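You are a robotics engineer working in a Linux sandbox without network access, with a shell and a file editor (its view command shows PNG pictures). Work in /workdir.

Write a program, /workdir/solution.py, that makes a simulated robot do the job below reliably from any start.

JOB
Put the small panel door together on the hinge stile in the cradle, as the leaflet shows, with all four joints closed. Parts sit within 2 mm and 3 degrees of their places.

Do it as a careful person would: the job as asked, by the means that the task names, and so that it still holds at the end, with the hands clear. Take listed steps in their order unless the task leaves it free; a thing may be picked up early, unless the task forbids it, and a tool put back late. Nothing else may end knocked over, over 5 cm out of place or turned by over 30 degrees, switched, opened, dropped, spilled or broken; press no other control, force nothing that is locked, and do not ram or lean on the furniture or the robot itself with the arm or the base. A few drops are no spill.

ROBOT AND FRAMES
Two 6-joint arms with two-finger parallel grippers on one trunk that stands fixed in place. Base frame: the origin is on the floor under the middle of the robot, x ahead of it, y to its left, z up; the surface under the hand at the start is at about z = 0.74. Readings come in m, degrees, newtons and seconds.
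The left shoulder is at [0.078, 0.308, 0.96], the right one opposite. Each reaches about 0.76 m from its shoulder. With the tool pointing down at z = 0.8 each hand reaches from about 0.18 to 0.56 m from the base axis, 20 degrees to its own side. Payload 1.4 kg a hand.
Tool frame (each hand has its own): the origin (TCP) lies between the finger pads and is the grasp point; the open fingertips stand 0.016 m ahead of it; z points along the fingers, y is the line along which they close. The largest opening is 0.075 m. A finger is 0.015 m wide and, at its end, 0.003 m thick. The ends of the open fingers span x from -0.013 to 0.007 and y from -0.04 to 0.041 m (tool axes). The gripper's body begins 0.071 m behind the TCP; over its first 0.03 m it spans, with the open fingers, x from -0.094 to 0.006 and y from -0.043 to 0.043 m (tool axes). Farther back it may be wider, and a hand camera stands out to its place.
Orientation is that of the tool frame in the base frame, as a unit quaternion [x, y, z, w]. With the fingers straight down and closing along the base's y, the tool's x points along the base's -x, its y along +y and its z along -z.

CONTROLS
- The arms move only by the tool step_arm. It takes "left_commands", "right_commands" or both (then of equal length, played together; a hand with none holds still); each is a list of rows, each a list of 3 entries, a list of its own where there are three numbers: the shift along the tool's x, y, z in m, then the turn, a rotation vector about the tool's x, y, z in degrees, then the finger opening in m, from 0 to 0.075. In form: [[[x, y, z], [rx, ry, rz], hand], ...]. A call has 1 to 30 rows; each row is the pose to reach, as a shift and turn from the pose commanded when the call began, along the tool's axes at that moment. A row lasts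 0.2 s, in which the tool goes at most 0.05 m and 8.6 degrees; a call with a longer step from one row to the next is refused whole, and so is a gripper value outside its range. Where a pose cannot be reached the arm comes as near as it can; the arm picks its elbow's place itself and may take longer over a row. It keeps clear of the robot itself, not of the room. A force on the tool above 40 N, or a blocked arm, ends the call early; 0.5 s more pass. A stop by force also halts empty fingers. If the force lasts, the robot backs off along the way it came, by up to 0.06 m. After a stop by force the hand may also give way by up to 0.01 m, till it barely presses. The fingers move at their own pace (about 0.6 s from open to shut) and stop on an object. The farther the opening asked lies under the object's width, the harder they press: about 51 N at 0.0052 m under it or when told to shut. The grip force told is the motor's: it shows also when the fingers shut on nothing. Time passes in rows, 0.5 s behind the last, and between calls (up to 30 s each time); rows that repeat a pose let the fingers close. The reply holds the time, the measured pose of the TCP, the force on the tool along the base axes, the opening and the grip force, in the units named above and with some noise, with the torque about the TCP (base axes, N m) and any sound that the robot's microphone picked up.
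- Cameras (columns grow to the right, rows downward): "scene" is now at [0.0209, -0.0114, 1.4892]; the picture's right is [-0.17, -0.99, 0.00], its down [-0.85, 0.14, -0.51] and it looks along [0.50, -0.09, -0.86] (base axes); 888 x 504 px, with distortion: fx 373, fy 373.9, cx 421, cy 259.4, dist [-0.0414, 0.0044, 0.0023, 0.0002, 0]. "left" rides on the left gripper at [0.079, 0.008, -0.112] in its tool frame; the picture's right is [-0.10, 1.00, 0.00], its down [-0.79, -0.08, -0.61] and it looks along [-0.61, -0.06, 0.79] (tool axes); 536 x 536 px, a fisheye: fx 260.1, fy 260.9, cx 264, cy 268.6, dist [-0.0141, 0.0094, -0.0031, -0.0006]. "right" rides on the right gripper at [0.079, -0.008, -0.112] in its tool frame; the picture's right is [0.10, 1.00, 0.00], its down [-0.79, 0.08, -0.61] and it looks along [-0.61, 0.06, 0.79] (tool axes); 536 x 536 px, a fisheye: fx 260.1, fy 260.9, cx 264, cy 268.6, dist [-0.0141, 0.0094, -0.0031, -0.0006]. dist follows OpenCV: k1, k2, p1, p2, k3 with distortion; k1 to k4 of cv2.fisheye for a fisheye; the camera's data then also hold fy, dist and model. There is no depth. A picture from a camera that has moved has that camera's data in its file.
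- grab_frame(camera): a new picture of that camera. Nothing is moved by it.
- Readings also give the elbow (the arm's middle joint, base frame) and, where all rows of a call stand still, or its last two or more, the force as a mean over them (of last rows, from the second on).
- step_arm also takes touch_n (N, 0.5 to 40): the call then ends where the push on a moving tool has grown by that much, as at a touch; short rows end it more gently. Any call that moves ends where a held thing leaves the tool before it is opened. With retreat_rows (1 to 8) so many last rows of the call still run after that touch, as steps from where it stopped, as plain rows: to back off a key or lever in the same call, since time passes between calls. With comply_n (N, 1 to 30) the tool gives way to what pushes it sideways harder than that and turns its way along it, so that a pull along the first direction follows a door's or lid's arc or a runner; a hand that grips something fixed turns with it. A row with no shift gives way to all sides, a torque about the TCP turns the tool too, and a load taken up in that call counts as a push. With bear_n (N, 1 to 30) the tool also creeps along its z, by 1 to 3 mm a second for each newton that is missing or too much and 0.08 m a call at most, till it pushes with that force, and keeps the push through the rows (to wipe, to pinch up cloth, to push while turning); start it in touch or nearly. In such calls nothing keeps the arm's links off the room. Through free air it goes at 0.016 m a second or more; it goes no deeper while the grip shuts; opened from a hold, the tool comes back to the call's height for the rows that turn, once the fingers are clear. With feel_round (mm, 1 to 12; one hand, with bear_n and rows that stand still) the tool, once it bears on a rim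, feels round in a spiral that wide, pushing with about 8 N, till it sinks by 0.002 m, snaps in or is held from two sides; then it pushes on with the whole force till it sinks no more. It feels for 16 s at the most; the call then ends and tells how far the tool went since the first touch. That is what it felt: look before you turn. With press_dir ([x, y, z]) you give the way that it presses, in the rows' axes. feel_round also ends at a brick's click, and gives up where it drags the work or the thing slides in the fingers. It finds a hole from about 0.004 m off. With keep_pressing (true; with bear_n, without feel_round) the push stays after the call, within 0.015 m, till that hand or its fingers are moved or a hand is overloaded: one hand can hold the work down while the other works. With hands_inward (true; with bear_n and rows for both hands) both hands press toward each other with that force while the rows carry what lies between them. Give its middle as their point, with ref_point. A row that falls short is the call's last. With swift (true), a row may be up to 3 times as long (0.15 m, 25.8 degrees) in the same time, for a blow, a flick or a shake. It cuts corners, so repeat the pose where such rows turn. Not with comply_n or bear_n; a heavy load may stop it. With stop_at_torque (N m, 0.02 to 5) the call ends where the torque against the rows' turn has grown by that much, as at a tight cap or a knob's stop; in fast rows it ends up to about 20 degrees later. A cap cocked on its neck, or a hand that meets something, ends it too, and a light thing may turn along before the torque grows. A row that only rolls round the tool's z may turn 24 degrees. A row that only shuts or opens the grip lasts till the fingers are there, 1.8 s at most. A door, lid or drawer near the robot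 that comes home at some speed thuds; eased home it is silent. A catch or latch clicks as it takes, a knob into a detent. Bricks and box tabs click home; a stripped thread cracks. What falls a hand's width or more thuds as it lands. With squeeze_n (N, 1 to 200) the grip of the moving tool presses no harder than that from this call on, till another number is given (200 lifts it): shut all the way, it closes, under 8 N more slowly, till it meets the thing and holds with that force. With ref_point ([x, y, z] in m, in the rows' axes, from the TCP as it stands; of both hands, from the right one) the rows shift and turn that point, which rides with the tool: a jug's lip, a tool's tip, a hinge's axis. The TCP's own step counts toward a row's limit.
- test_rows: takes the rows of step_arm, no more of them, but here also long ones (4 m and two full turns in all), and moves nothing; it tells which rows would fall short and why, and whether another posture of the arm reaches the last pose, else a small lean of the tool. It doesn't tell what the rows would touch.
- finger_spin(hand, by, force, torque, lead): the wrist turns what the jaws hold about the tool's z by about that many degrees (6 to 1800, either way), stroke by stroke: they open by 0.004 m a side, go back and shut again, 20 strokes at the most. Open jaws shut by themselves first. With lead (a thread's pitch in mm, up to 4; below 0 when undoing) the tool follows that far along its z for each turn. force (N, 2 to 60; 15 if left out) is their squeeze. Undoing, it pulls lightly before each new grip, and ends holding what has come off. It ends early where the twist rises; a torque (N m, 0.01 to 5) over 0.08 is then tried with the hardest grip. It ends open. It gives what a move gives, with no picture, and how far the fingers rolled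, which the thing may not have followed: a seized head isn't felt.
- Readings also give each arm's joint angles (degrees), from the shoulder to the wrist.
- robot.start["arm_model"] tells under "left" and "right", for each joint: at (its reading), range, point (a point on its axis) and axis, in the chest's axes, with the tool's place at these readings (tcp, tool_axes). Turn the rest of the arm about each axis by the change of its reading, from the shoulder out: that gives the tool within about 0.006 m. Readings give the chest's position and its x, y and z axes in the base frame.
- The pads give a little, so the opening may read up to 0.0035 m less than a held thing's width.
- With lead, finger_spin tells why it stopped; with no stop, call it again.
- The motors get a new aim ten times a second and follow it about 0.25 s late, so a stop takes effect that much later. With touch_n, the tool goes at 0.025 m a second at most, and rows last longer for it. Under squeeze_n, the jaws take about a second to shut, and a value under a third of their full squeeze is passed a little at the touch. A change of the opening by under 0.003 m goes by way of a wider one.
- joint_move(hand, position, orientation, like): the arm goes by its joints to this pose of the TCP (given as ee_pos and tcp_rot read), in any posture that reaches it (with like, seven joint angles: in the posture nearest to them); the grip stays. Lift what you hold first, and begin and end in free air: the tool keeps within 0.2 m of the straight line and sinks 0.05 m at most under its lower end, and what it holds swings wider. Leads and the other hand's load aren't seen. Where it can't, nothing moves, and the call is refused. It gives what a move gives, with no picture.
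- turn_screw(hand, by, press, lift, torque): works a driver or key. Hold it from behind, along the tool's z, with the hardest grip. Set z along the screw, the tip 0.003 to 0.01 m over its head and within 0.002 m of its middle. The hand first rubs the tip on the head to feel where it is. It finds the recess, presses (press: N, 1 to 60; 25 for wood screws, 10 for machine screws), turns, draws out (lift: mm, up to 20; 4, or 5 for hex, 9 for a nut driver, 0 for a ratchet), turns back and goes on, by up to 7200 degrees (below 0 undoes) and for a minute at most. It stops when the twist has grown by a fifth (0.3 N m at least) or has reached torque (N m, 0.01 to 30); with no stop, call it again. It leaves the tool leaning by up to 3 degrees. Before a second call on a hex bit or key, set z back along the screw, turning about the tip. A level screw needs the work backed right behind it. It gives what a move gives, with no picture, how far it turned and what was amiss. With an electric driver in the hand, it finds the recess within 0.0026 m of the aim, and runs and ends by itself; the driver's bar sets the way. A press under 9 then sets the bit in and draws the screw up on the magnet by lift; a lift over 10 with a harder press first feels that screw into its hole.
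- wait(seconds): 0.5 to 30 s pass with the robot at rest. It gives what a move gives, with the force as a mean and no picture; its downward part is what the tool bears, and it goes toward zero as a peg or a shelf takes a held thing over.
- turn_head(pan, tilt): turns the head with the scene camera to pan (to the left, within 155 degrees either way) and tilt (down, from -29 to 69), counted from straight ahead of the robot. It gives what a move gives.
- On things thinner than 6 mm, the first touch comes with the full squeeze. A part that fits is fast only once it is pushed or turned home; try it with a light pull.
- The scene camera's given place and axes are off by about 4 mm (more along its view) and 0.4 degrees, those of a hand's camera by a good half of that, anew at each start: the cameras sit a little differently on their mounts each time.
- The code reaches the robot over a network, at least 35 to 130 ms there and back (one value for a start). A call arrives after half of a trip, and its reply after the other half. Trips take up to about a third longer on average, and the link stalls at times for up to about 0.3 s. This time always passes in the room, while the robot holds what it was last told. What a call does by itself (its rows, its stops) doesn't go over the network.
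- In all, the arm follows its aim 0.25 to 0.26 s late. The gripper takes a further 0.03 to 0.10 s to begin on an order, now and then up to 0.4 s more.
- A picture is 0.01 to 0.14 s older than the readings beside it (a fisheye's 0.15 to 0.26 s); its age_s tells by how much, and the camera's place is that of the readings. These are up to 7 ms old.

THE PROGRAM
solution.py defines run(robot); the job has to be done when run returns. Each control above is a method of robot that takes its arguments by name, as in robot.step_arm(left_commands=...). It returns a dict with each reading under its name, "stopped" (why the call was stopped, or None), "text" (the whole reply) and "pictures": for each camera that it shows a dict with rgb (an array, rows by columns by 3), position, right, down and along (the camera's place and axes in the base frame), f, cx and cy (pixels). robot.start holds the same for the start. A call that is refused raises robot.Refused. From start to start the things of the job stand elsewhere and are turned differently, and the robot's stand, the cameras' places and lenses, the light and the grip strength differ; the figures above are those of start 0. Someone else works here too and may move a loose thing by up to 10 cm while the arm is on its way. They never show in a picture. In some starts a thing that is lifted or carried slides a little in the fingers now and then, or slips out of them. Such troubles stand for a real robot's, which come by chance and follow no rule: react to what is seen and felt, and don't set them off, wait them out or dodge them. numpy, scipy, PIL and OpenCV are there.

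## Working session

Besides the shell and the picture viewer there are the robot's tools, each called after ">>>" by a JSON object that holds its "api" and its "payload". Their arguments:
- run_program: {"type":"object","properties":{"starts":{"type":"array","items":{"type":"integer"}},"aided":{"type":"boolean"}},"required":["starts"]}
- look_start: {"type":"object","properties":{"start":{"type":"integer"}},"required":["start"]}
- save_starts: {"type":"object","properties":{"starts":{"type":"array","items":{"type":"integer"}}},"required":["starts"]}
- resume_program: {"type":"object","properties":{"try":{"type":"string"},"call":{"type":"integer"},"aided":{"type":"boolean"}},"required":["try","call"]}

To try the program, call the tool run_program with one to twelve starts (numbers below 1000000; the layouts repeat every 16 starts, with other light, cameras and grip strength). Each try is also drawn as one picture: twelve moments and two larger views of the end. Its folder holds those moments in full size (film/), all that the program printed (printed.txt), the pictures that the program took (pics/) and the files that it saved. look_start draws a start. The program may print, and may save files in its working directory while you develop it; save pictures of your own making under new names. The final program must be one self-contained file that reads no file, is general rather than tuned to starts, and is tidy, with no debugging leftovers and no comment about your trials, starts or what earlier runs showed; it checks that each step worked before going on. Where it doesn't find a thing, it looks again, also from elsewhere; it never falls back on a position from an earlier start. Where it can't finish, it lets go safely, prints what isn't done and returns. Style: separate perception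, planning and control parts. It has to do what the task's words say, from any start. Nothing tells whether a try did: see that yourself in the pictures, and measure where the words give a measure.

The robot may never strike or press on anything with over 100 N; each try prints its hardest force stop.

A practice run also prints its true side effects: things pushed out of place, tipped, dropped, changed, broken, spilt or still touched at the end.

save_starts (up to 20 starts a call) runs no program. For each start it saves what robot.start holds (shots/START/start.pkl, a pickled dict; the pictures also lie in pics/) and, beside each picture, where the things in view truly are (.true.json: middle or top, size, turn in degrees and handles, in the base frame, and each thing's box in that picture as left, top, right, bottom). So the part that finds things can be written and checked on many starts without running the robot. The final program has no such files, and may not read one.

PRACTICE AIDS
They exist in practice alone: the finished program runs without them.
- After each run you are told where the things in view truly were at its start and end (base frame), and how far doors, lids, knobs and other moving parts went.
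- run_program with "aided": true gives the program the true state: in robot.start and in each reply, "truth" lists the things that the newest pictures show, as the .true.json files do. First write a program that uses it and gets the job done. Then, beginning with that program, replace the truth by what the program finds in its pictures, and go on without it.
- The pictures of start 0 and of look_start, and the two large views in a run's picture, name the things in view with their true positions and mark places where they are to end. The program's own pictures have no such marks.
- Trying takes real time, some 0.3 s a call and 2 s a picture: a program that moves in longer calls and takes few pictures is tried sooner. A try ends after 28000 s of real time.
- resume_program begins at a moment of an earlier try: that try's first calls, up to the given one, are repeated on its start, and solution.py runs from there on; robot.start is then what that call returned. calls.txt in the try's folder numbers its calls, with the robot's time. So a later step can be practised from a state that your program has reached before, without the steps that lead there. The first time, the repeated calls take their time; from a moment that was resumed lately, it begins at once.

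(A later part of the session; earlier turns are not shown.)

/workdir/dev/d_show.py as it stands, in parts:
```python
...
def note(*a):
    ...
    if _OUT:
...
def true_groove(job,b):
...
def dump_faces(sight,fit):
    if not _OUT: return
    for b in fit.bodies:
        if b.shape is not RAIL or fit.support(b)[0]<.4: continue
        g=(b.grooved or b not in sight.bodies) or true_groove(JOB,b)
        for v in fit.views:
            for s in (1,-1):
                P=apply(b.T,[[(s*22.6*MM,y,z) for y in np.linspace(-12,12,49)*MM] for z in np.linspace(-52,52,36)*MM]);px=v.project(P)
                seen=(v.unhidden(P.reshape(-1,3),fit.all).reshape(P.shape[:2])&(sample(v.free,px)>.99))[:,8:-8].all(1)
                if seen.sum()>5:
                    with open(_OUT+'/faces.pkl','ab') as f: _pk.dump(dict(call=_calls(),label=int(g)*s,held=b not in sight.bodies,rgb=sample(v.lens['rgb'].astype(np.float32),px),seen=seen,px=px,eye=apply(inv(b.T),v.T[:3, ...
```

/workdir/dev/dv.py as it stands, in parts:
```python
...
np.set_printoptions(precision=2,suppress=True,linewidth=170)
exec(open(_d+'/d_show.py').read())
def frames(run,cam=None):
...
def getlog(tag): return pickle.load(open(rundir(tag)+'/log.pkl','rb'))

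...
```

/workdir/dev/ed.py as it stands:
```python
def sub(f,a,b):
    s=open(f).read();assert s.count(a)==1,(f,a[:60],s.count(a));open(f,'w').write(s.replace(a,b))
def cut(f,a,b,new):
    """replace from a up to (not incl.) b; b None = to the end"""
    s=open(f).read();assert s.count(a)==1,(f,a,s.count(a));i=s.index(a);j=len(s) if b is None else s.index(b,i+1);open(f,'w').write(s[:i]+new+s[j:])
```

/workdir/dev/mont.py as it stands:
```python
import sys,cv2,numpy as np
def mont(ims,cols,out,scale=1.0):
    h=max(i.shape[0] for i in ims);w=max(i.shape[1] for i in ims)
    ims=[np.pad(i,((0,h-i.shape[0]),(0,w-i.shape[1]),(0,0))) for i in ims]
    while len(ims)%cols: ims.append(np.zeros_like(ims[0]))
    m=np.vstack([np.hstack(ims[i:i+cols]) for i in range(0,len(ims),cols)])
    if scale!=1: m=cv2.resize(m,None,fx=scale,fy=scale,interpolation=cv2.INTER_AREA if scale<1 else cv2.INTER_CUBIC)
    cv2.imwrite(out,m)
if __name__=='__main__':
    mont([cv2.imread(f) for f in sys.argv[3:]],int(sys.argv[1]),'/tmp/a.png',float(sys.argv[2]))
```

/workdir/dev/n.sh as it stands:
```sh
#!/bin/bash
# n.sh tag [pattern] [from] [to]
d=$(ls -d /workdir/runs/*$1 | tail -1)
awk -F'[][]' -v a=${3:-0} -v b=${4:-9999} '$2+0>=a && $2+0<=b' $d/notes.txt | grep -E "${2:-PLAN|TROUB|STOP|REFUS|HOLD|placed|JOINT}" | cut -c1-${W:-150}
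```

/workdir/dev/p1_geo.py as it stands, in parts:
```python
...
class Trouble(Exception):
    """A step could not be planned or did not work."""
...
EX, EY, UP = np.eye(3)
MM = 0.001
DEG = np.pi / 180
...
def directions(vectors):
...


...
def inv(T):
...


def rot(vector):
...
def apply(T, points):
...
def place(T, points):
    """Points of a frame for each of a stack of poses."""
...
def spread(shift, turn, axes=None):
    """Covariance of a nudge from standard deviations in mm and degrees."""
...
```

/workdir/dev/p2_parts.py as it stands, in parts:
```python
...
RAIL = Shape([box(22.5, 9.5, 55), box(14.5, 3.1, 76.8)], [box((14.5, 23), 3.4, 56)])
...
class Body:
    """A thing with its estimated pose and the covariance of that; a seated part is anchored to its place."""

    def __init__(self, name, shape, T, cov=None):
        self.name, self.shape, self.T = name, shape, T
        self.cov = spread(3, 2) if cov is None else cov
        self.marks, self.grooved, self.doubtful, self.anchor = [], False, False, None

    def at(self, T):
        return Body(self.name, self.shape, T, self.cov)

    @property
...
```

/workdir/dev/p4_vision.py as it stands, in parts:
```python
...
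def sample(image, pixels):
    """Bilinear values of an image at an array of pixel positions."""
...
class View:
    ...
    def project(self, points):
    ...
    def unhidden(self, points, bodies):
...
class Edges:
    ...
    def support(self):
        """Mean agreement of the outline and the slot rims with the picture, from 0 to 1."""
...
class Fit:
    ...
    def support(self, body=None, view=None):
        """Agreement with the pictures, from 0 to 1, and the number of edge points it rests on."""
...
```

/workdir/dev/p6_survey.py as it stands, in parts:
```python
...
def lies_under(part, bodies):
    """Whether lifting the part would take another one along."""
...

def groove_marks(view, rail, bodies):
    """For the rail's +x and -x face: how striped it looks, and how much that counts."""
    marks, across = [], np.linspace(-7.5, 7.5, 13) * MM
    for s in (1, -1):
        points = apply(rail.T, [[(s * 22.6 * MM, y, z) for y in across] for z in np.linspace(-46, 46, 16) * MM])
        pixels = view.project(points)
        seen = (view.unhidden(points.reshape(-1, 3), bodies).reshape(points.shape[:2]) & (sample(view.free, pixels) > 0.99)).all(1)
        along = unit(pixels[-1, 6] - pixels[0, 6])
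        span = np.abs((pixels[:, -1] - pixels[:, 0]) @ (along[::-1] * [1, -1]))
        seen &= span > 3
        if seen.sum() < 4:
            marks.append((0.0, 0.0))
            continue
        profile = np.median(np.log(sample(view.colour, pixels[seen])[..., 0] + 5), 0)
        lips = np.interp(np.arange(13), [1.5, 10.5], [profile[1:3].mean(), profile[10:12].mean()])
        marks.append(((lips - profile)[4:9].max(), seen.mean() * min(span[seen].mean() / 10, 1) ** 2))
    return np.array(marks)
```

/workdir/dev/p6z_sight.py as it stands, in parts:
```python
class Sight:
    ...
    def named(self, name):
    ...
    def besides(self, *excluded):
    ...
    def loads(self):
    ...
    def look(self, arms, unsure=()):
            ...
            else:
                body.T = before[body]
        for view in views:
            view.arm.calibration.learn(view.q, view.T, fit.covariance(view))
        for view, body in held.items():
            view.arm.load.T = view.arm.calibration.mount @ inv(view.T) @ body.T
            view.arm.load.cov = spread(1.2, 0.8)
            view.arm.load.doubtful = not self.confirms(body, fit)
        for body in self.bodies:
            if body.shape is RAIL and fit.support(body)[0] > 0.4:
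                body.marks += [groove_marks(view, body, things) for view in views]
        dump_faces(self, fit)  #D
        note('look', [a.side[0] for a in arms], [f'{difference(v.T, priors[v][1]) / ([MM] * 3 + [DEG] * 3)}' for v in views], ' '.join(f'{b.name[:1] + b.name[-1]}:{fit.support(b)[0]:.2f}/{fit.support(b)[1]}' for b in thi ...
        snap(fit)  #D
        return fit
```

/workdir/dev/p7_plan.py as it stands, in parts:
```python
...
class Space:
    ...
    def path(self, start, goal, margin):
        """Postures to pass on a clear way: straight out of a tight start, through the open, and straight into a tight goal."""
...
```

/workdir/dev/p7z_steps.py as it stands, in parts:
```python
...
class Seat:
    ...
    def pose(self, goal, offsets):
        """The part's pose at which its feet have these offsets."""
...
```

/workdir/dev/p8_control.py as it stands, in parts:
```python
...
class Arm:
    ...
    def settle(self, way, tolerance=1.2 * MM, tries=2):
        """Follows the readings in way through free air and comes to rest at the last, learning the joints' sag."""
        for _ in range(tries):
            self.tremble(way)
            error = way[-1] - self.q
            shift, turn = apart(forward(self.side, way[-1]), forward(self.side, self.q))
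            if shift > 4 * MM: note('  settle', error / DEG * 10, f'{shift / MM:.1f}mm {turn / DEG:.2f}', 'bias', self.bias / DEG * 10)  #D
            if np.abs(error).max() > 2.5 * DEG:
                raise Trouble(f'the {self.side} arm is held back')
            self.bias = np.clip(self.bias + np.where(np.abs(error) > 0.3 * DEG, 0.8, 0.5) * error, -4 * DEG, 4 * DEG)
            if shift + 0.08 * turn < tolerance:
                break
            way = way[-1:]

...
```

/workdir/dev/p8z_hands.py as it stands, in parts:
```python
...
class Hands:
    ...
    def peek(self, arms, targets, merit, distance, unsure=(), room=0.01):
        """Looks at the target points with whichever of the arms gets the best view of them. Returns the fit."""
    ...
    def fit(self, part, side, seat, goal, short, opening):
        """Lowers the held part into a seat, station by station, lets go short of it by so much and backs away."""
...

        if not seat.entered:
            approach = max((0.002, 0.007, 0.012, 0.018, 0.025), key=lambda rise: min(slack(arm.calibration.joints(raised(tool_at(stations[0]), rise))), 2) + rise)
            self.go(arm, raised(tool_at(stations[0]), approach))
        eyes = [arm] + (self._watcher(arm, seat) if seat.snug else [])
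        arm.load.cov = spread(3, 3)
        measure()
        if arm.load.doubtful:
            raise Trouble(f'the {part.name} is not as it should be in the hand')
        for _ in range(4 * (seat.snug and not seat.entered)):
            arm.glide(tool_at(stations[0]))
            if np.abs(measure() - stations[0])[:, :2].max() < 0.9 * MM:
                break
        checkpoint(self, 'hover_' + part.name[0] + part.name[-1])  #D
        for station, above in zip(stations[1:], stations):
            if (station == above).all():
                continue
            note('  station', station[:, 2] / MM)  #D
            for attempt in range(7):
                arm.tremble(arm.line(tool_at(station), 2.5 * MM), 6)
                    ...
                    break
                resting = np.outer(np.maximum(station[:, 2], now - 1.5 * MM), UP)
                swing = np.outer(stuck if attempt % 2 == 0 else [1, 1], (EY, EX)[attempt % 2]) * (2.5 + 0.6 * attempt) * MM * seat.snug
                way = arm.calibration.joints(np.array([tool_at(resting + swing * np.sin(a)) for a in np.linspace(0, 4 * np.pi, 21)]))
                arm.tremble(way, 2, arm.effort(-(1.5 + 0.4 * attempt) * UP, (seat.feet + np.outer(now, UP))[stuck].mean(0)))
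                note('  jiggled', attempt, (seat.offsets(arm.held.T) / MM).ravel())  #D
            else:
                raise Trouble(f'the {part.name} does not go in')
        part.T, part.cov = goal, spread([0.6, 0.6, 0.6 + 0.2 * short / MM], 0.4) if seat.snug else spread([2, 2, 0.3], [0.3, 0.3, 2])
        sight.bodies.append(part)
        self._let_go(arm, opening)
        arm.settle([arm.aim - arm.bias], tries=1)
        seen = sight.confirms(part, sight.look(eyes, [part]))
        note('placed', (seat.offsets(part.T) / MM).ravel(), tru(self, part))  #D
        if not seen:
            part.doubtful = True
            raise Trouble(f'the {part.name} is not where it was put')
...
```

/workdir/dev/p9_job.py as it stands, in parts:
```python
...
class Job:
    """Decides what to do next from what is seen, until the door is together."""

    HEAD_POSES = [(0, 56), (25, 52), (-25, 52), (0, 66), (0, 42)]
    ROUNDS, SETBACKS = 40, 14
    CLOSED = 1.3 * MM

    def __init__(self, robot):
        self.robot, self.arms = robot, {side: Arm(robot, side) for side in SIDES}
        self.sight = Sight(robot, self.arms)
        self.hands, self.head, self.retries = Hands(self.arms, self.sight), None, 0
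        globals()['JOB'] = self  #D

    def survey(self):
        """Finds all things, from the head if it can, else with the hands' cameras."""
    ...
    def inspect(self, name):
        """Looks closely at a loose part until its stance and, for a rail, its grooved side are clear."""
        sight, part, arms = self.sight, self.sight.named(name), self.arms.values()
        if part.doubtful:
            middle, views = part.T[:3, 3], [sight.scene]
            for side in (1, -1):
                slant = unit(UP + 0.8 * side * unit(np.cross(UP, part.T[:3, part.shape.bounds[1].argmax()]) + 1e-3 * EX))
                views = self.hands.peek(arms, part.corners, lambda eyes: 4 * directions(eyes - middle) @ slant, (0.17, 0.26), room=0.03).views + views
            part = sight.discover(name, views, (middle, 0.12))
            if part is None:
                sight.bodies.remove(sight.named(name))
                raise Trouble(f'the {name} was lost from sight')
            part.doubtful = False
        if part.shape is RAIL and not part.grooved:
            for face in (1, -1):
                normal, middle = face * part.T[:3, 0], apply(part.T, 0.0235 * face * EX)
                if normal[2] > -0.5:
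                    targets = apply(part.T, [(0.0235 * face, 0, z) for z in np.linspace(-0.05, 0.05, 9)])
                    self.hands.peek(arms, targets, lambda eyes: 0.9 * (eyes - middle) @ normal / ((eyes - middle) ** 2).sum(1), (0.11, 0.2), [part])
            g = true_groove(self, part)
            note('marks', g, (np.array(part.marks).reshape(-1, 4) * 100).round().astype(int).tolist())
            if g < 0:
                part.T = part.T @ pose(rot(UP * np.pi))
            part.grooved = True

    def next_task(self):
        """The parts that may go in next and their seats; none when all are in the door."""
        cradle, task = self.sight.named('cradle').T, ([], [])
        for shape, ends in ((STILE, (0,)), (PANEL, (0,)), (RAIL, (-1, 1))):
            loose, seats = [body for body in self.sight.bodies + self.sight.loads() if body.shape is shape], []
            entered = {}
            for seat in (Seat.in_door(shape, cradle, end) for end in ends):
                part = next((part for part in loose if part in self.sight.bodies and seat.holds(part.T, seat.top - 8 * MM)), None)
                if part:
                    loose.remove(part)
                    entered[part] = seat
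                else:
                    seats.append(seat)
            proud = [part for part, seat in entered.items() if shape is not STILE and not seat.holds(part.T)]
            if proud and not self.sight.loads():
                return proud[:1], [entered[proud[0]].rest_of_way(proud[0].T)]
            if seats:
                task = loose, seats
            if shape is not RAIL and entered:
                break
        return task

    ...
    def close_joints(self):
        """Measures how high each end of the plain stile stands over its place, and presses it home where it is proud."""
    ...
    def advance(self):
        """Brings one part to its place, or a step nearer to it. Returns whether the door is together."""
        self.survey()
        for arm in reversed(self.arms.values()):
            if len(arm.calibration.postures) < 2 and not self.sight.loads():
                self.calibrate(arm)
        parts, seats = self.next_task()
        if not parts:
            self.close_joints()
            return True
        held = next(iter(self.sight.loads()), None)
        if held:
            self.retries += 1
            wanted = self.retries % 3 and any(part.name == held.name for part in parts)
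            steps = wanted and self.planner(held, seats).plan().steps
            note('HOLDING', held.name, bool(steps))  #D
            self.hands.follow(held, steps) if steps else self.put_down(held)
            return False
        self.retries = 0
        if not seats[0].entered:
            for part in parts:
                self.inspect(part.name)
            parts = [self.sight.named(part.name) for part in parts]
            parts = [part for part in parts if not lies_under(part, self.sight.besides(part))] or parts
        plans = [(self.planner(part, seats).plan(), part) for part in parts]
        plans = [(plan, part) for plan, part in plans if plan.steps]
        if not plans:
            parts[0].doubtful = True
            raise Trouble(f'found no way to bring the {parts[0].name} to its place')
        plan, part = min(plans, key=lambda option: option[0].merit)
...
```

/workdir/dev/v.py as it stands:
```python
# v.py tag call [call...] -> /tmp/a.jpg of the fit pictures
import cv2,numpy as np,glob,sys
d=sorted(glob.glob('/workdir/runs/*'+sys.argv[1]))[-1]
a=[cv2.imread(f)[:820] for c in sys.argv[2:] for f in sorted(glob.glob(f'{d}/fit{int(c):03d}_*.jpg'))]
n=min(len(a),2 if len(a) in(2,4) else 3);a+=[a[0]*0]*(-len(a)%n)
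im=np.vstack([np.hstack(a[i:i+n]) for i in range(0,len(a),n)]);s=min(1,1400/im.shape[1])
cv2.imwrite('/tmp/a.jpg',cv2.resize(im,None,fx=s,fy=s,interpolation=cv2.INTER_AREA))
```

```bash
cd /workdir/dev; cat > /tmp/e.py <<'E'
from ed import *
cut('p6_survey.py','def groove_marks',None,'''def groove_evidence(view, rail, bodies):
    """How much a view speaks for the groove being in the rail's +x face rather than in its -x face."""
    total, across, eye = 0.0, np.linspace(-7, 7, 15) * MM, apply(inv(rail.T), view.T[:3, 3])
    for s in (1, -1):
        points = apply(rail.T, [[(s * 22.6 * MM, y, z) for y in across] for z in np.linspace(-46, 46, 16) * MM])
        pixels = view.project(points)
        seen = (view.unhidden(points.reshape(-1, 3), bodies).reshape(points.shape[:2]) & (sample(view.free, pixels) > 0.99)).all(1)
        span = np.abs((pixels[:, -1] - pixels[:, 0]) @ (directions(pixels[-1, 7] - pixels[0, 7] + 1e-6)[::-1] * [1, -1]))
        seen &= span > 4
        if seen.sum() > 3:
            profile = np.median(np.log(sample(view.colour, pixels[seen])[..., 0] + 5), 0)
            lips = np.interp(np.arange(15), [1.5, 12.5], [profile[1:3].mean(), profile[12:14].mean()])
            stripe, frontal = np.abs(lips - profile)[4:11].max(), abs(eye[1]) < abs(eye[0]) - 0.0225
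            total += s * seen.mean() * min(span[seen].mean() / 12, 1) ** 2 * np.clip((stripe - 0.18) / 0.08, -1 if frontal else -0.25, 2)
    return total


''')
sub('p2_parts.py','''    """A thing with its estimated pose and the covariance of that; a seated part is anchored to its place."""
''','''    """A thing with its estimated pose and the covariance of that.

    A seated part is anchored to its place. Of a rail, groove is the evidence that its +x face is the grooved one.
    """
''')
sub('p2_parts.py','''        self.marks, self.grooved, self.doubtful, self.anchor = [], False, False, None

    def at(self, T):
        return Body(self.name, self.shape, T, self.cov)
''','''        self.groove, self.doubtful, self.anchor = 0.0, False, None

    def at(self, T):
        moved = Body(self.name, self.shape, T, self.cov)
        moved.groove = self.groove
        return moved

    def face_groove(self):
        """Turns a rail's frame round if the groove was seen on its other side."""
        if self.groove < 0:
            self.T, self.groove, self.anchor = self.T @ pose(rot(UP * np.pi)), -self.groove, None
''')
sub('p6z_sight.py','''        for body in self.bodies:
            if body.shape is RAIL and fit.support(body)[0] > 0.4:
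                body.marks += [groove_marks(view, body, things) for view in views]
''','''        for body, kept in [(body, body) for body in self.bodies] + [(body, view.arm.load) for view, body in held.items()]:
            if body.shape is RAIL and fit.support(body)[0] > 0.4:
                kept.groove = np.clip(kept.groove + sum(groove_evidence(view, body, fit.all) for view in views), -6, 6)
''')
cut('p9_job.py','        if part.shape is RAIL and not part.grooved:','    def next_task','''        for face in (1, -1) * (part.shape is RAIL):
            normal, middle = face * part.T[:3, 0], apply(part.T, 0.0235 * face * EX)
            if normal[2] > -0.5 and abs(part.groove) < self.SURE:
                targets = apply(part.T, [(0.0235 * face, 0, z) for z in np.linspace(-0.05, 0.05, 9)])
                self.hands.peek(arms, targets, lambda eyes: 0.9 * (eyes - middle) @ normal / ((eyes - middle) ** 2).sum(1), (0.11, 0.2), [part])
        part.face_groove()
        if part.shape is RAIL: note('groove', name, round(part.groove, 1), 'true', true_groove(self, part))  #D

''')
sub('p9_job.py','    CLOSED = 1.3 * MM\n','    CLOSED, SURE = 1.3 * MM, 3.0\n')
sub('p9_job.py','''        parts, seats = self.next_task()
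        if not parts:
            self.close_joints()
            return True
        held = next(iter(self.sight.loads()), None)
        if held:
''','''        for part in self.sight.bodies + [arm.load for arm in self.arms.values() if arm.load]:
            part.face_groove()
        held = next(iter(self.sight.loads()), None)
        parts, seats = self.next_task()
        if parts and not held and not seats[0].entered:
            for part in parts:
                self.inspect(part.name)
            parts, seats = self.next_task()
        if not parts and not held:
            self.close_joints()
            return True
        if held:
''')
sub('p9_job.py','''        if not seats[0].entered:
            for part in parts:
                self.inspect(part.name)
            parts = [self.sight.named(part.name) for part in parts]
            parts = [part for part in parts if not lies_under(part, self.sight.besides(part))] or parts
''','''        parts = [part for part in parts if not lies_under(part, self.sight.besides(part))] or parts
''')
sub('p8z_hands.py','''            raise Trouble(f'the {part.name} is not as it should be in the hand')
        for _ in range(4''','''            raise Trouble(f'the {part.name} is not as it should be in the hand')
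        if seat.snug and arm.load.groove < -1:
            raise Trouble(f'the groove of the {part.name} faces the wrong way')
        for _ in range(4''')
sub('p8z_hands.py','''        part.T, part.cov = goal, spread([0.6''','''        part.groove = arm.load.groove
        part.T, part.cov = goal, spread([0.6''')
sub('d_show.py',"g=(b.grooved or b not in sight.bodies) or true_groove(JOB,b)","g=(b.groove>3 or b not in sight.bodies) or true_groove(JOB,b)")
E
python /tmp/e.py 2>&1 || PYTHONPATH=. python /tmp/e.py; W=200 ./n.sh 016_start54
```

```text
Traceback (most recent call last):
  File "/tmp/e.py", line 1, in <module>
    from ed import *
ModuleNotFoundError: No module named 'ed'
[49] PLAN rail 2 -0.4 take l w45/73 at[ 0  7 34] tilt3; fit l x0.1 z[ 0  9 -4] short 0
[66] STOP stopped in row 21 (left hand): the held thing left the tool; the commanded pose is now the measured one
[66] TROUBLE the rail 2 has slipped out of the left hand
[80] PLAN rail 1 -2.4 take l w45/63 at[ 0  9 53] tilt45; lay [0.4 0.4]
[106] placed [ 2.2 -1.4  0.1  2.2 -1.4  0.1] est-true [-4.1 -0.2  0.6] tilt 90
[108] PLAN rail 1 -0.5 take l w45/73 at[ 0 13 -3] tilt23; fit l x-0.1 z[ 0  9 -4] short 0
[161] placed [0.3 0.3 0.1 0.3 0.3 0.1] est-true [0.8 0.6 0.1] tilt 180
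[165] PLAN rail 2 -1.1 take l w19/47 at[15  0 46] tilt7; HAND [ 0.5 -0.1  1. ] to w19 at[ -6   0 -37]; fit r x0.1 z[-7  0 -7] short 0
[183] TROUBLE no clear way for the right arm
[187] HOLDING rail 2 True
[192] TROUBLE no clear way for the right arm
[196] HOLDING rail 2 True
[201] TROUBLE no clear way for the right arm
[205] HOLDING rail 2 False
[205] TROUBLE there is no place to put the rail 2 down
```

```bash
cd /workdir/dev; W=200 ./n.sh 016_start55; echo; W=200 ./n.sh 016_start55 . 425 447
```

```text
[39] PLAN rail 2 -3.6 drag l by [ -1.1  42.3 -57.7] tilt 43 w0.055
[58] PLAN rail 2 -2.9 drag l by [-63.5 -59.2 -22.5] tilt 43 w0.055
[70] PLAN rail 2 -2.1 drag l by [ -6.9 -34.1 -16.9] tilt 43 w0.055
[82] PLAN rail 2 -2.3 drag l by [-10.  -13.2  -6.9] tilt 33 w0.055
[95] PLAN rail 2 -2.4 drag l by [-1.5 -5.7 -5. ] tilt 33 w0.055
[108] PLAN rail 2 -2.3 drag l by [-1.5 -5.7 -5. ] tilt 33 w0.055
[121] PLAN rail 2 -2.3 drag l by [-1.5 -5.7 -5. ] tilt 43 w0.055
[134] PLAN rail 2 -2.2 drag l by [-1.5 -5.7 -5. ] tilt 43 w0.055
[146] PLAN rail 2 -2.1 drag l by [-1.5 -5.7 -5. ] tilt 43 w0.055
[159] PLAN rail 2 -2.1 drag l by [-1.5 -5.7 -5. ] tilt 43 w0.055
[172] PLAN rail 2 -2.0 drag l by [-1.5 -5.7 -5. ] tilt 43 w0.055
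[185] PLAN rail 2 -2.0 drag l by [-1.5 -5.7 -5. ] tilt 43 w0.055
[198] PLAN rail 2 -2.0 drag l by [-1.5 -5.7 -5. ] tilt 43 w0.055
[211] PLAN rail 2 -2.0 drag l by [-1.5 -5.7 -5. ] tilt 43 w0.055
[224] PLAN rail 2 -2.0 drag l by [-1.5 -5.7 -5. ] tilt 33 w0.055
[236] PLAN rail 2 -2.0 drag l by [-1.5 -5.7 -5. ] tilt 33 w0.055
[247] PLAN rail 2 -1.9 drag l by [-1.5 -5.7 -5. ] tilt 33 w0.055
[260] PLAN rail 2 -1.9 drag l by [-1.5 -5.7 -5. ] tilt 43 w0.055
[272] PLAN rail 2 -2.0 drag l by [-1.5 -5.7 -5. ] tilt 33 w0.055
[283] PLAN rail 2 -2.0 drag l by [-1.5 -5.7 -5. ] tilt 33 w0.055
[296] PLAN rail 2 -1.9 drag l by [-1.5 -5.7 -5. ] tilt 33 w0.055
[308] PLAN rail 2 -1.9 drag l by [-1.5 -5.7 -5. ] tilt 33 w0.055
[321] PLAN rail 2 -1.9 drag l by [-1.5 -5.7 -5. ] tilt 33 w0.055
[334] PLAN rail 2 -1.9 drag l by [-1.5 -5.7 -5. ] tilt 33 w0.055
[346] PLAN rail 2 -1.9 drag l by [-1.5 -5.7 -5. ] tilt 33 w0.055
[358] PLAN rail 2 -1.9 drag l by [-1.5 -5.7 -5. ] tilt 33 w0.055
[371] PLAN rail 2 -1.9 drag l by [-1.5 -5.7 -5. ] tilt 43 w0.055
[383] PLAN rail 2 -1.9 drag l by [-1.5 -5.7 -5. ] tilt 43 w0.055
[396] PLAN rail 2 -1.9 drag l by [-1.5 -5.7 -5. ] tilt 43 w0.055
[409] PLAN rail 2 -1.9 drag l by [-1.5 -5.7 -5. ] tilt 33 w0.055
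[422] PLAN rail 2 -1.9 drag l by [-1.5 -5.7 -5. ] tilt 43 w0.055
[434] PLAN rail 2 -1.5 take l w45/63 at[  0  -7 -27] tilt30; fit l x-0.1 z[ 0  9 -5] short 0
[446] TROUBLE the left arm is held back
[451] PLAN rail 2 -1.3 take l w45/63 at[  0 -10   3] tilt23; fit l x-0.1 z[ 0  9 -4] short 0
[491] placed [0.6 0.3 0.1 0.6 0.3 0.1] est-true [ 1.2 -0.4  0.1] tilt 180
[494] PLAN rail 1 -1.8 take l w45/73 at[ 0 11 -6] tilt45; lay [0.5 0.4]
[519] placed [ 0.8 -0.9  0.1  0.8 -0.9  0.1] est-true [-0.6 -2.1  0.6] tilt 90
[521] PLAN rail 1 -0.5 take l w45/73 at[ 0 11 16] tilt0; fit l x0.1 z[ 0 10  0] short 0
[574] placed [0.5 0.6 0.1 0.5 0.6 0.1] est-true [1.1 0.6 0.1] tilt 0
[578] PLAN panel -0.9 take l w6/34 at[-54   0  48] tilt67; fit l x0.0 z[ 9  0 -4] short 25
[579] TROUBLE no clear way for the left arm
[582] PLAN panel -0.9 take l w6/34 at[-54   0  48] tilt67; fit l x0.0 z[ 9  0 -4] short 25
[583] TROUBLE no clear way for the left arm
[586] PLAN panel -0.9 take l w6/34 at[-54   0  48] tilt67; fit l x0.0 z[ 9  0 -4] short 25
[587] TROUBLE no clear way for the left arm
[590] PLAN panel -0.9 take l w6/34 at[-54   0  48] tilt67; fit l x0.0 z[ 9  0 -4] short 25
[591] TROUBLE no clear way for the left arm

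[426] look ['l'] ['[ 0.2  0.5 -0.2 -0.   0.1 -0. ]'] ce:0.33/65 rt:0.76/159 r2:0.65/221
[426]   confirms rail 2 0.65 221 1.0
[432] look ['l'] ['[ 0.  -0.2 -0.1  0.1  0.  -0.1]'] ce:0.33/69 pl:0.17/21 rt:0.75/163 r2:0.66/192
[432]   confirms rail 2 0.66 192 1.0
[432] CHECKPOINT done432
[434] stock panel rest:1.00 panel:1.00 stile:0.98 rail rest:1.00 rail 2:1.00 rail 1:1.00
[434] PLAN rail 2 -1.5 take l w45/63 at[  0  -7 -27] tilt30; fit l x-0.1 z[ 0  9 -5] short 0
[439] look ['l'] ['[ 1.   0.8  0.1  0.1  0.1 -0.1]'] ce:0.36/36 rt:0.81/145 r2:0.75/107 r1:0.57/64
[439]   confirms rail 2 0.75 107 1.0
[442] look ['l'] ['[ 0.6  0.6  0.6  0.  -0.  -0.1]'] ce:0.30/23 rt:0.82/161 r2:0.73/97 r1:0.56/74
[442]   confirms rail 2 0.73 97 1.0
[445] look ['l'] ['[ 0.3 -0.4  0.6  0.  -0.  -0.2]'] ce:0.36/14 rt:0.84/146 r2:0.65/106 r1:0.57/102
[445]   confirms rail 2 0.65 106 1.0
[446] TROUBLE the left arm is held back
```

```bash
cd /workdir/dev; cat > /tmp/l.py <<'E'
import sys;sys.path.insert(0,'/workdir/dev')
from dv import *
L=getlog(sys.argv[1]);side=sys.argv[2]
for i in range(int(sys.argv[3]),int(sys.argv[4])+1):
    n,k,r=L[i]
    if side+'_ee_pos' in r: print(i,n,len(k.get(side+'_commands',[])),np.array(r[side+'_ee_pos'])*1e3,np.delete(r[side+'_joint angles'],2),r[side+'_ft_force'],r[side+'_grip_width'],r.get('stopped'))
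E
python /tmp/l.py 016_start55 left 436 450; W=200 ./n.sh 016_start55 . 446 470; python v.py 016_start55 442 445
```

```text
436 step_arm 24 [629.3 170.1 792.7] [  24.    75.5   36.4   58.8  117.4 -110.1] [-3.5, 2.1, 1.0] 0.0629 None
437 step_arm 12 [628.3 170.5 788. ] [  24.1   76.4   35.7   59.3  117.5 -110.5] [0.0, 0.2, -0.2] 0.0629 None
438 step_arm 12 [629.8 171.4 788.4] [  24.    76.    36.6   58.3  118.  -110.5] [0.3, 0.0, 0.5] 0.0629 None
440 step_arm 15 [636.1 177.3 774.1] [  23.1   78.5   34.9   56.9  117.5 -111.7] [-0.4, 0.1, 0.0] 0.0628 None
441 step_arm 12 [635.9 178.5 770.4] [  23.    79.4   33.8   57.4  117.5 -111.5] [-0.3, 0.5, 0.3] 0.0631 None
443 step_arm 15 [642.4 184.6 756.2] [  22.1   82.9   29.9   57.3  117.4 -112.5] [-0.4, 0.3, -0.1] 0.0631 None
444 step_arm 12 [642.9 185.1 756.5] [  22.1   82.5   30.7   56.5  117.7 -112.5] [-0.3, 0.4, 0.7] 0.0631 None
446 step_arm 12 [642.5 185.6 755.1] [  22.1   81.9   32.4   55.2  117.8 -112.7] [-3.0, -0.1, 0.0] 0.0631 None
447 joint_move 0 [642.8 185.1 756.2] [  22.1   81.7   32.6   55.1  117.7 -112.7] [1.9, -1.3, -0.4] 0.0631 None
448 step_arm 15 [630.6 177.  791.2] [  23.3   75.7   36.4   59.1  117.4 -111.6] [0.3, 1.3, -0.4] 0.0631 None
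449 joint_move 0 [631.4 176.6 792.5] [  23.3   75.7   36.    59.2  117.4 -111.6] [-0.6, 0.8, -0.4] 0.0631 None
450 step_arm 24 [174.1 461.3 975.2] [-54.7 -11.5 115.4  70.9  89.9  -0.2] [1.2, 1.1, -0.1] 0.0631 None
[446] TROUBLE the left arm is held back
[451] stock panel rest:1.00 panel:1.00 stile:0.98 rail rest:1.00 rail 2:1.00 rail 1:1.00
[451] PLAN rail 2 -1.3 take l w45/63 at[  0 -10   3] tilt23; fit l x-0.1 z[ 0  9 -4] short 0
[454]   settle [ 1.8 -3.5 -8.5  7.9  5.5  0.5] 8.2mm 0.69 bias [-1.2  1.   7.7 -7.8 -4.9 -0.8]
[455]   settle [-0.1 -0.3 -8.3  4.8 -0.3  1.2] 4.4mm 0.44 bias [-0.3 -1.8  0.9 -1.5 -0.5 -0.6]
[456] look ['l'] ['[ 0.4  0.7  0.1  0.1  0.1 -0. ]'] ce:0.43/67 pt:0.70/24 pl:0.13/9 rt:0.85/145 r2:0.73/144 r1:0.50/56
[456]   confirms rail 2 0.73 144 1.0
[458] look ['l'] ['[ 0.8 -0.1  1.8 -0.  -0.1 -0.1]'] ce:0.41/68 pt:0.75/22 pl:0.33/8 rt:0.83/152 r2:0.72/134 r1:0.52/63
[458]   confirms rail 2 0.72 134 1.0
[460]   settle [-0.2  3.7  1.2 -2.  -1.3  0.1] 4.4mm 0.32 bias [ -0.3   1.4 -10.8   8.    0.5   0.7]
[461] look ['l'] ['[ 0.5  0.8 -0.   0.1  0.1 -0. ]'] ce:0.40/59 pt:0.75/6 pl:0.07/4 rt:0.79/167 r2:0.71/130 r1:0.56/67
[461]   confirms rail 2 0.71 130 1.0
[463] before close [ 0.4 -0.3  0.9  0.1  0.  -0.1]
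[464] width 0.0444
[466]   confirms rail 2 0.72 87 1.0
[466] look ['l'] ['[ 0.2  0.5 -0.3  0.1  0.2 -0.1]'] ce:0.42/72 pt:0.75/23 pl:0.26/7 rt:0.83/155 r1:0.46/46 r2:0.72/87
[466] in hand [ 1.7 -2.8 -0.7 -0.7  0.4 -0.2] est-true [-2.6 -0.1  1.4] tilt 90
[468]   settle [-0.2  1.  -5.6 -2.1  1.4 -0.7] 4.8mm 0.66 bias [-0.3 -3.   4.  -2.4 -0.8  0.4]
```

View /tmp/a.jpg

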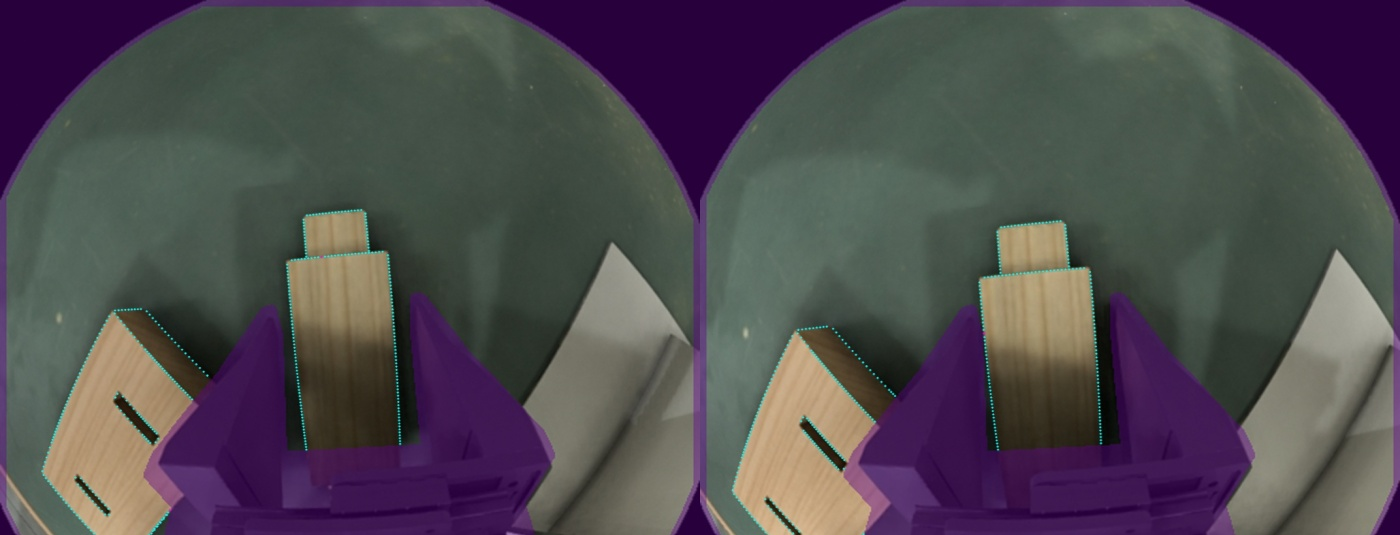

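```bash
cd /workdir/dev; PYTHONPATH=. python - <<'E'
from ed import *
sub('p8_control.py',"if np.abs(error).max() > 2.5 * DEG:","if shift > 18 * MM or turn > 4 * DEG:")
E
W=190 ./n.sh 016_start52 'PLAN|TROUB|confirms panel|before|settle' 278 290;  W=190 ./n.sh 016_start52 'PLAN|TROUB|feet|jigg|station|watcher|in hand|HOLD|placed' 290 400
```

```text
[278] PLAN panel -2.1 take l w6/34 at[-86   0  55] tilt83; fit l x0.0 z[10  0 -1] short 40
[284]   confirms panel 0.37 79 1.0
[286]   settle [ -0.4  -1.8 -11.9   3.3  -0.3   1.1] 10.0mm 1.13 bias [-0.  -2.7  6.  -3.1  0.5  2.2]
[287]   confirms panel 0.36 107 1.0
[287] TROUBLE the left arm cannot reach
[293] PLAN panel -2.4 take l w6/34 at[-102    0   55] tilt82; fit l x0.0 z[10  0 -1] short 40
[310] in hand [-2.9  0.7  1.3  0.2  1.  -0.3] est-true [ 3.1  1.6 -1.1] tilt 1
[315] watcher [  24.  -180.1   16.2] own [-1.  0.  0.]
[317]     feet [ -5.    1.7 170.4  -5.2  -5.4 171.6] tilt [ 0.5 -0.4 -2. ] F [-1.4 -0.1 -0.5] est-true [-0.5 -0.4 -0. ] tilt 1
[321]     feet [ -0.5  -0.3 141.2  -0.5   0.6 142.3] tilt [-0.2 -0.3  0.2] F [-0.5  0.5 -0.5] est-true [ 0.1 -0.7  1.7] tilt 1
[321]   station [131. 131.]
[324]     feet [  0.6   4.7 135.2   0.6   6.1 136.8] tilt [ 0.6 -0.5  0.4] F [ 1.1  0.4 -1.2] est-true [-0.8 -0.3  1. ] tilt 1
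[325]   jiggled 0 [ -3.1  -4.6 124.9  -3.1  -1.2 122.7]
[328]     feet [  0.8   1.5 135.5   0.8   1.4 136.1] tilt [ 0.2 -0.2 -0. ] F [ 0.2  0.  -1.4] est-true [-0.4 -0.8  1.8] tilt 1
[329]   jiggled 1 [ -4.1  -4.4 122.2  -4.2  -1.  119.6]
[332]     feet [ -0.4   2.  131.1  -0.4   2.9 131.7] tilt [-0.3 -0.2  0.2] F [ 0.4  0.5 -0.9] est-true [-0.6 -0.2  1.4] tilt 0
[332]   station [126. 122.]
[335]     feet [ -1.    0.3 125.1  -1.    0.6 121.1] tilt [-0.2  1.2  0.1] F [-1.   0.3 -1.1] est-true [ 0.3 -0.3  1.1] tilt 1
[335]   station [120. 112.]
[338]     feet [  0.4   3.3 127.4   0.3   3.1 121.1] tilt [ 0.3  1.8 -0.1] F [-1.   0.7 -1.5] est-true [ 0.3 -1.2  1.2] tilt 2
[339]   jiggled 0 [ -2.2   0.6 126.2  -2.4   3.  118.2]
[342]     feet [ -0.1   3.8 126.4  -0.2   4.5 118.8] tilt [0.8 2.2 0.2] F [-0.3  0.5 -1.4] est-true [ 0.2 -0.7  1.5] tilt 3
[343]   jiggled 1 [ -1.7   0.5 126.6  -1.9   1.2 118.1]
[346]     feet [  1.    5.2 124.8   0.9   5.4 118.9] tilt [1.  1.7 0.1] F [ 1.3 -0.2 -0.3] est-true [-0.2 -0.8  1.8] tilt 2
[347]   jiggled 2 [ -1.4   0.9 123.8  -1.6   3.3 117. ]
[350]     feet [  1.4   3.5 126.9   1.3   3.3 120.7] tilt [ 0.7  1.8 -0.1] F [ 0.8 -0.3 -1.1] est-true [-0.7 -0.3  1.8] tilt 2
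[351]   jiggled 3 [ -1.2   1.2 123.6  -1.3   2.4 116.3]
[354]     feet [  0.8   3.2 125.4   0.7   3.5 119.2] tilt [0.8 1.8 0.1] F [-1.7  0.9 -1.8] est-true [-0.4  0.4  2.3] tilt 2
[355]   jiggled 4 [ -2.5   0.9 120.8  -2.6   2.9 113. ]
[358]     feet [  2.    1.8 126.5   1.8   2.5 119.1] tilt [0.5 2.1 0.2] F [ 1.5  0.  -0.3] est-true [ 0.2 -0.4 -0.2] tilt 1
[359]   jiggled 5 [ -4.4  -1.4 118.9  -4.7   2.  108.3]
[362]     feet [  0.5   0.1 123.9   0.2  -0.9 113.2] tilt [ 0.3  3.1 -0.3] F [-1.9  0.1 -1.1] est-true [-0.3 -2.7 -4.6] tilt 1
[363]   jiggled 6 [ -1.9  -2.  116.6  -2.3   0.2 104.2]
[363] TROUBLE the panel does not go in
[369] HOLDING panel True
[374] watcher [  24.  -180.1   16.2] own [-1.  0.  0.]
[376]     feet [  1.2   2.  169.    1.1   7.4 173.9] tilt [ 0.1 -1.4  1.6] F [ 2.5  0.4 -1. ] est-true [ 1.6  1.5 -1.6] tilt 4
[380]     feet [  0.9  -0.7 144.1   0.7   0.1 152.6] tilt [-0.1 -2.4  0.2] F [-1.3  1.1 -2.2] est-true [1.2 0.8 0.3] tilt 3
[380]   station [131. 131.]
[383]     feet [ -0.7   2.3 134.9  -0.7   5.4 135.7] tilt [ 0.4 -0.2  0.9] F [-0.8  0.2 -1.3] est-true [1.  2.5 0.3] tilt 1
[384]   jiggled 0 [ -4.   -0.6 122.9  -4.1   4.5 119.9]
[387]     feet [  0.3   3.1 135.    0.3   4.1 135.2] tilt [ 0.6 -0.1  0.3] F [-0.5 -0.3 -1.7] est-true [0.3 2.9 1.1] tilt 1
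[388]   jiggled 1 [ -5.1  -1.7 122.4  -5.3   3.3 116.8]
[391]     feet [  1.2   3.8 134.4   1.2   4.9 134.8] tilt [ 0.4 -0.1  0.3] F [ 1.3  0.8 -1. ] est-true [1.  1.9 1.6] tilt 1
[392]   jiggled 2 [ -5.2  -2.9 122.7  -5.3   2.2 116.9]
[395]     feet [  2.1   4.  134.2   2.1   4.5 134.9] tilt [ 0.6 -0.2  0.2] F [ 0.1  0.  -0.2] est-true [0.9 2.6 0.5] tilt 1
[396]   jiggled 3 [ -8.3  -4.4 118.8  -8.6   2.6 112.2]
[399]     feet [ -1.3   4.1 132.5  -1.3   5.6 132.8] tilt [ 0.5 -0.1  0.5] F [ 3.1  0.9 -0.2] est-true [-0.5  2.3  1.6] tilt 1
[399]   station [126. 122.]
```

```bash
cd /workdir/dev; W=190 ./n.sh 016_start49 'PLAN|TROUB|feet|jigg|station|watcher|in hand|HOLD|placed' 87 215
```

```text
[87] PLAN rail 1 -0.5 take r w45/73 at[  0  11 -16] tilt0; fit r x-0.1 z[ 0 10  0] short 0
[103] in hand [-0.5 -3.4  0.2  0.3  0.5  0.8] est-true [-1.1  0.4  0.1] tilt 90
[108] watcher [-127.1  -32.8   35.1] own [ 0.1 -1.   0. ]
[110]     feet [-0.1  1.  50.4 -0.1  1.  50.4] tilt [ 0.3  0.4 -0.7] F [-0.9 -0.4  0.8] est-true [-0.2 -1.5 -0.6] tilt 179
[114]     feet [ 1.1  1.8 27.   1.1  1.8 27. ] tilt [-0.4  0.2 -0.1] F [-0.8  0.8 -0.8] est-true [ 0.2  0.2 -0. ] tilt 180
[118]     feet [ 1.3 -1.3 24.   1.3 -1.3 24. ] tilt [-0.3  0.3 -0.2] F [-0.8  0.  -0.5] est-true [ 0.5 -1.   0. ] tilt 179
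[122]     feet [-0.5  1.9 30.8 -0.5  1.9 30.8] tilt [ 0.4 -0.1  0. ] F [-0.7  0.  -0.5] est-true [ 0.1 -0.8  0.8] tilt 179
[126]     feet [ 0.2 -0.3 26.8  0.2 -0.3 26.8] tilt [-0.2  0.3 -0.2] F [ 0.2 -0.8 -0.7] est-true [ 0.3 -0.2 -0.2] tilt 180
[126]   station [17. 17.]
[129]     feet [-1.3  1.7 23.6 -1.3  1.7 23.6] tilt [ 0.2 -0.7  0.2] F [ 0.2 -0.1 -0.7] est-true [0.1 0.3 0.6] tilt 179
[130]   jiggled 0 [ 3.4 -1.2 14.   3.4 -1.2 14. ]
[133]     feet [-0.1 -0.1 18.2 -0.1 -0.1 18.2] tilt [-0.1  0.1  0.1] F [ 0.2  0.3 -1. ] est-true [-1.7 -1.1  0.2] tilt 180
[133]   station [9. 9.]
[136]     feet [-1.4  1.7 19.8 -1.4  1.7 19.8] tilt [ 1.  -1.1  0.4] F [-1.9 -1.9  0.8] est-true [-0.5  0.2  0.8] tilt 179
[137]   jiggled 0 [ 2.6 -0.6 14.3  2.6 -0.6 14.3]
[140]     feet [ 3.   0.2 14.2  3.   0.2 14.2] tilt [0.  0.3 0.3] F [-1.5 -0.3  0.4] est-true [0.1 0.1 0.2] tilt 179
[141]   jiggled 1 [ 3.3  0.5 13.6  3.3  0.5 13.6]
[144]     feet [ 2.4 -0.3 13.9  2.4 -0.3 13.9] tilt [0.3 0.2 0.5] F [-0.4  0.6  0.3] est-true [-0.4  0.1 -0.1] tilt 179
[145]   jiggled 2 [ 1.9 -1.  13.2  1.9 -1.  13.2]
[148]     feet [ 2.2  1.2 14.3  2.2  1.2 14.3] tilt [0.1 0.5 0.8] F [-1.6 -1.4  0.2] est-true [-0.   0.9  0.3] tilt 179
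[149]   jiggled 3 [ 3.   0.3 13.9  3.   0.3 13.9]
[152]     feet [ 2.2  0.3 14.8  2.2  0.3 14.8] tilt [0.2 0.5 0.6] F [ 0.1  0.4 -0.5] est-true [ 0.1 -0.1  0.8] tilt 179
[153]   jiggled 4 [ 2.2 -0.7 13.3  2.2 -0.7 13.3]
[156]     feet [ 1.8 -0.  14.4  1.8 -0.  14.4] tilt [-0.   0.3  0.4] F [-1.8 -1.4  2.2] est-true [-0.1 -0.1  0.4] tilt 179
[157]   jiggled 5 [ 2.1  0.5 13.6  2.1  0.5 13.6]
[160]     feet [ 1.1  0.4 14.3  1.1  0.4 14.3] tilt [0.  0.5 0.3] F [-0.2  0.4  0.8] est-true [-0.1  0.2  0.3] tilt 179
[161]   jiggled 6 [ 0.6 -3.2 -0.6  0.6 -3.2 -0.6]
[161] TROUBLE the rail 1 does not go in
[167] HOLDING rail 1 True
[172] watcher [-127.1  -32.8   35.1] own [ 0.1 -1.   0. ]
[174]     feet [ 1.9 -0.8 50.4  1.9 -0.8 50.4] tilt [-0.4  0.7 -0.8] F [-0.7  0.2 -0.7] est-true [ 0.5 -0.3  0.4] tilt 179
[178]     feet [-0.   1.2 27.9 -0.   1.2 27.9] tilt [-0.1 -0.   0.2] F [ 0.3  0.6 -1.2] est-true [-0.5 -0.8 -0.1] tilt 180
[182]     feet [ 0.2 -1.3 26.2  0.2 -1.3 26.2] tilt [-0.2  0.3 -0. ] F [ 0.5  0.9 -0.8] est-true [ 0.2 -0.2  0.2] tilt 179
[186]     feet [-0.6  1.2 29.4 -0.6  1.2 29.4] tilt [ 0.  -0.2  0.1] F [ 0.2  0.4 -0.9] est-true [ 0.2 -1.   0.4] tilt 180
[190]     feet [ 0.6  0.7 28.7  0.6  0.7 28.7] tilt [-0.2  0.1  0.3] F [-0.3  0.3  0.1] est-true [-0.1 -0.2 -0.3] tilt 180
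[190]   station [17. 17.]
[193]     feet [-1.1  0.6 25.1 -1.1  0.6 25.1] tilt [ 0.4 -0.5 -0.2] F [ 0.  -0.6  0. ] est-true [ 0.1 -0.1  0.1] tilt 179
[194]   jiggled 0 [ 4.2 -2.7 14.5  4.2 -2.7 14.5]
[197]     feet [ 2.2  0.3 17.6  2.2  0.3 17.6] tilt [-0.2  0.2  0. ] F [-0.7 -1.2 -0.1] est-true [-0.5  0.5 -0.4] tilt 179
[197]   station [9. 9.]
[200]     feet [-1.  -0.  14.7 -1.  -0.  14.7] tilt [ 0.6 -0.3  0.1] F [ 0.1  0.3 -0.7] est-true [-0.2  0.   0.7] tilt 179
[201]   jiggled 0 [ 0.9 -1.2  6.8  0.9 -1.2  6.8]
[204]     feet [-0.3 -0.5  9.  -0.3 -0.5  9. ] tilt [ 0.1 -0.1 -0.6] F [-0.3 -0.5 -0.6] est-true [0.3 0.2 0. ] tilt 179
[204]   station [0. 0.]
[207]     feet [-0.8  0.   5.4 -0.8  0.   5.4] tilt [ 0.1 -0.2 -0.1] F [0.6 0.7 0.2] est-true [-0.9  0.8  0.4] tilt 179
[208]   jiggled 0 [-0.8 -1.7  0.1 -0.8 -1.7  0.1]
[211]     feet [-0.4 -0.6  0.8 -0.4 -0.6  0.8] tilt [ 0.2 -0.1 -0.1] F [-0.9 -1.1  0.2] est-true [0.3 0.  0.8] tilt 179
```

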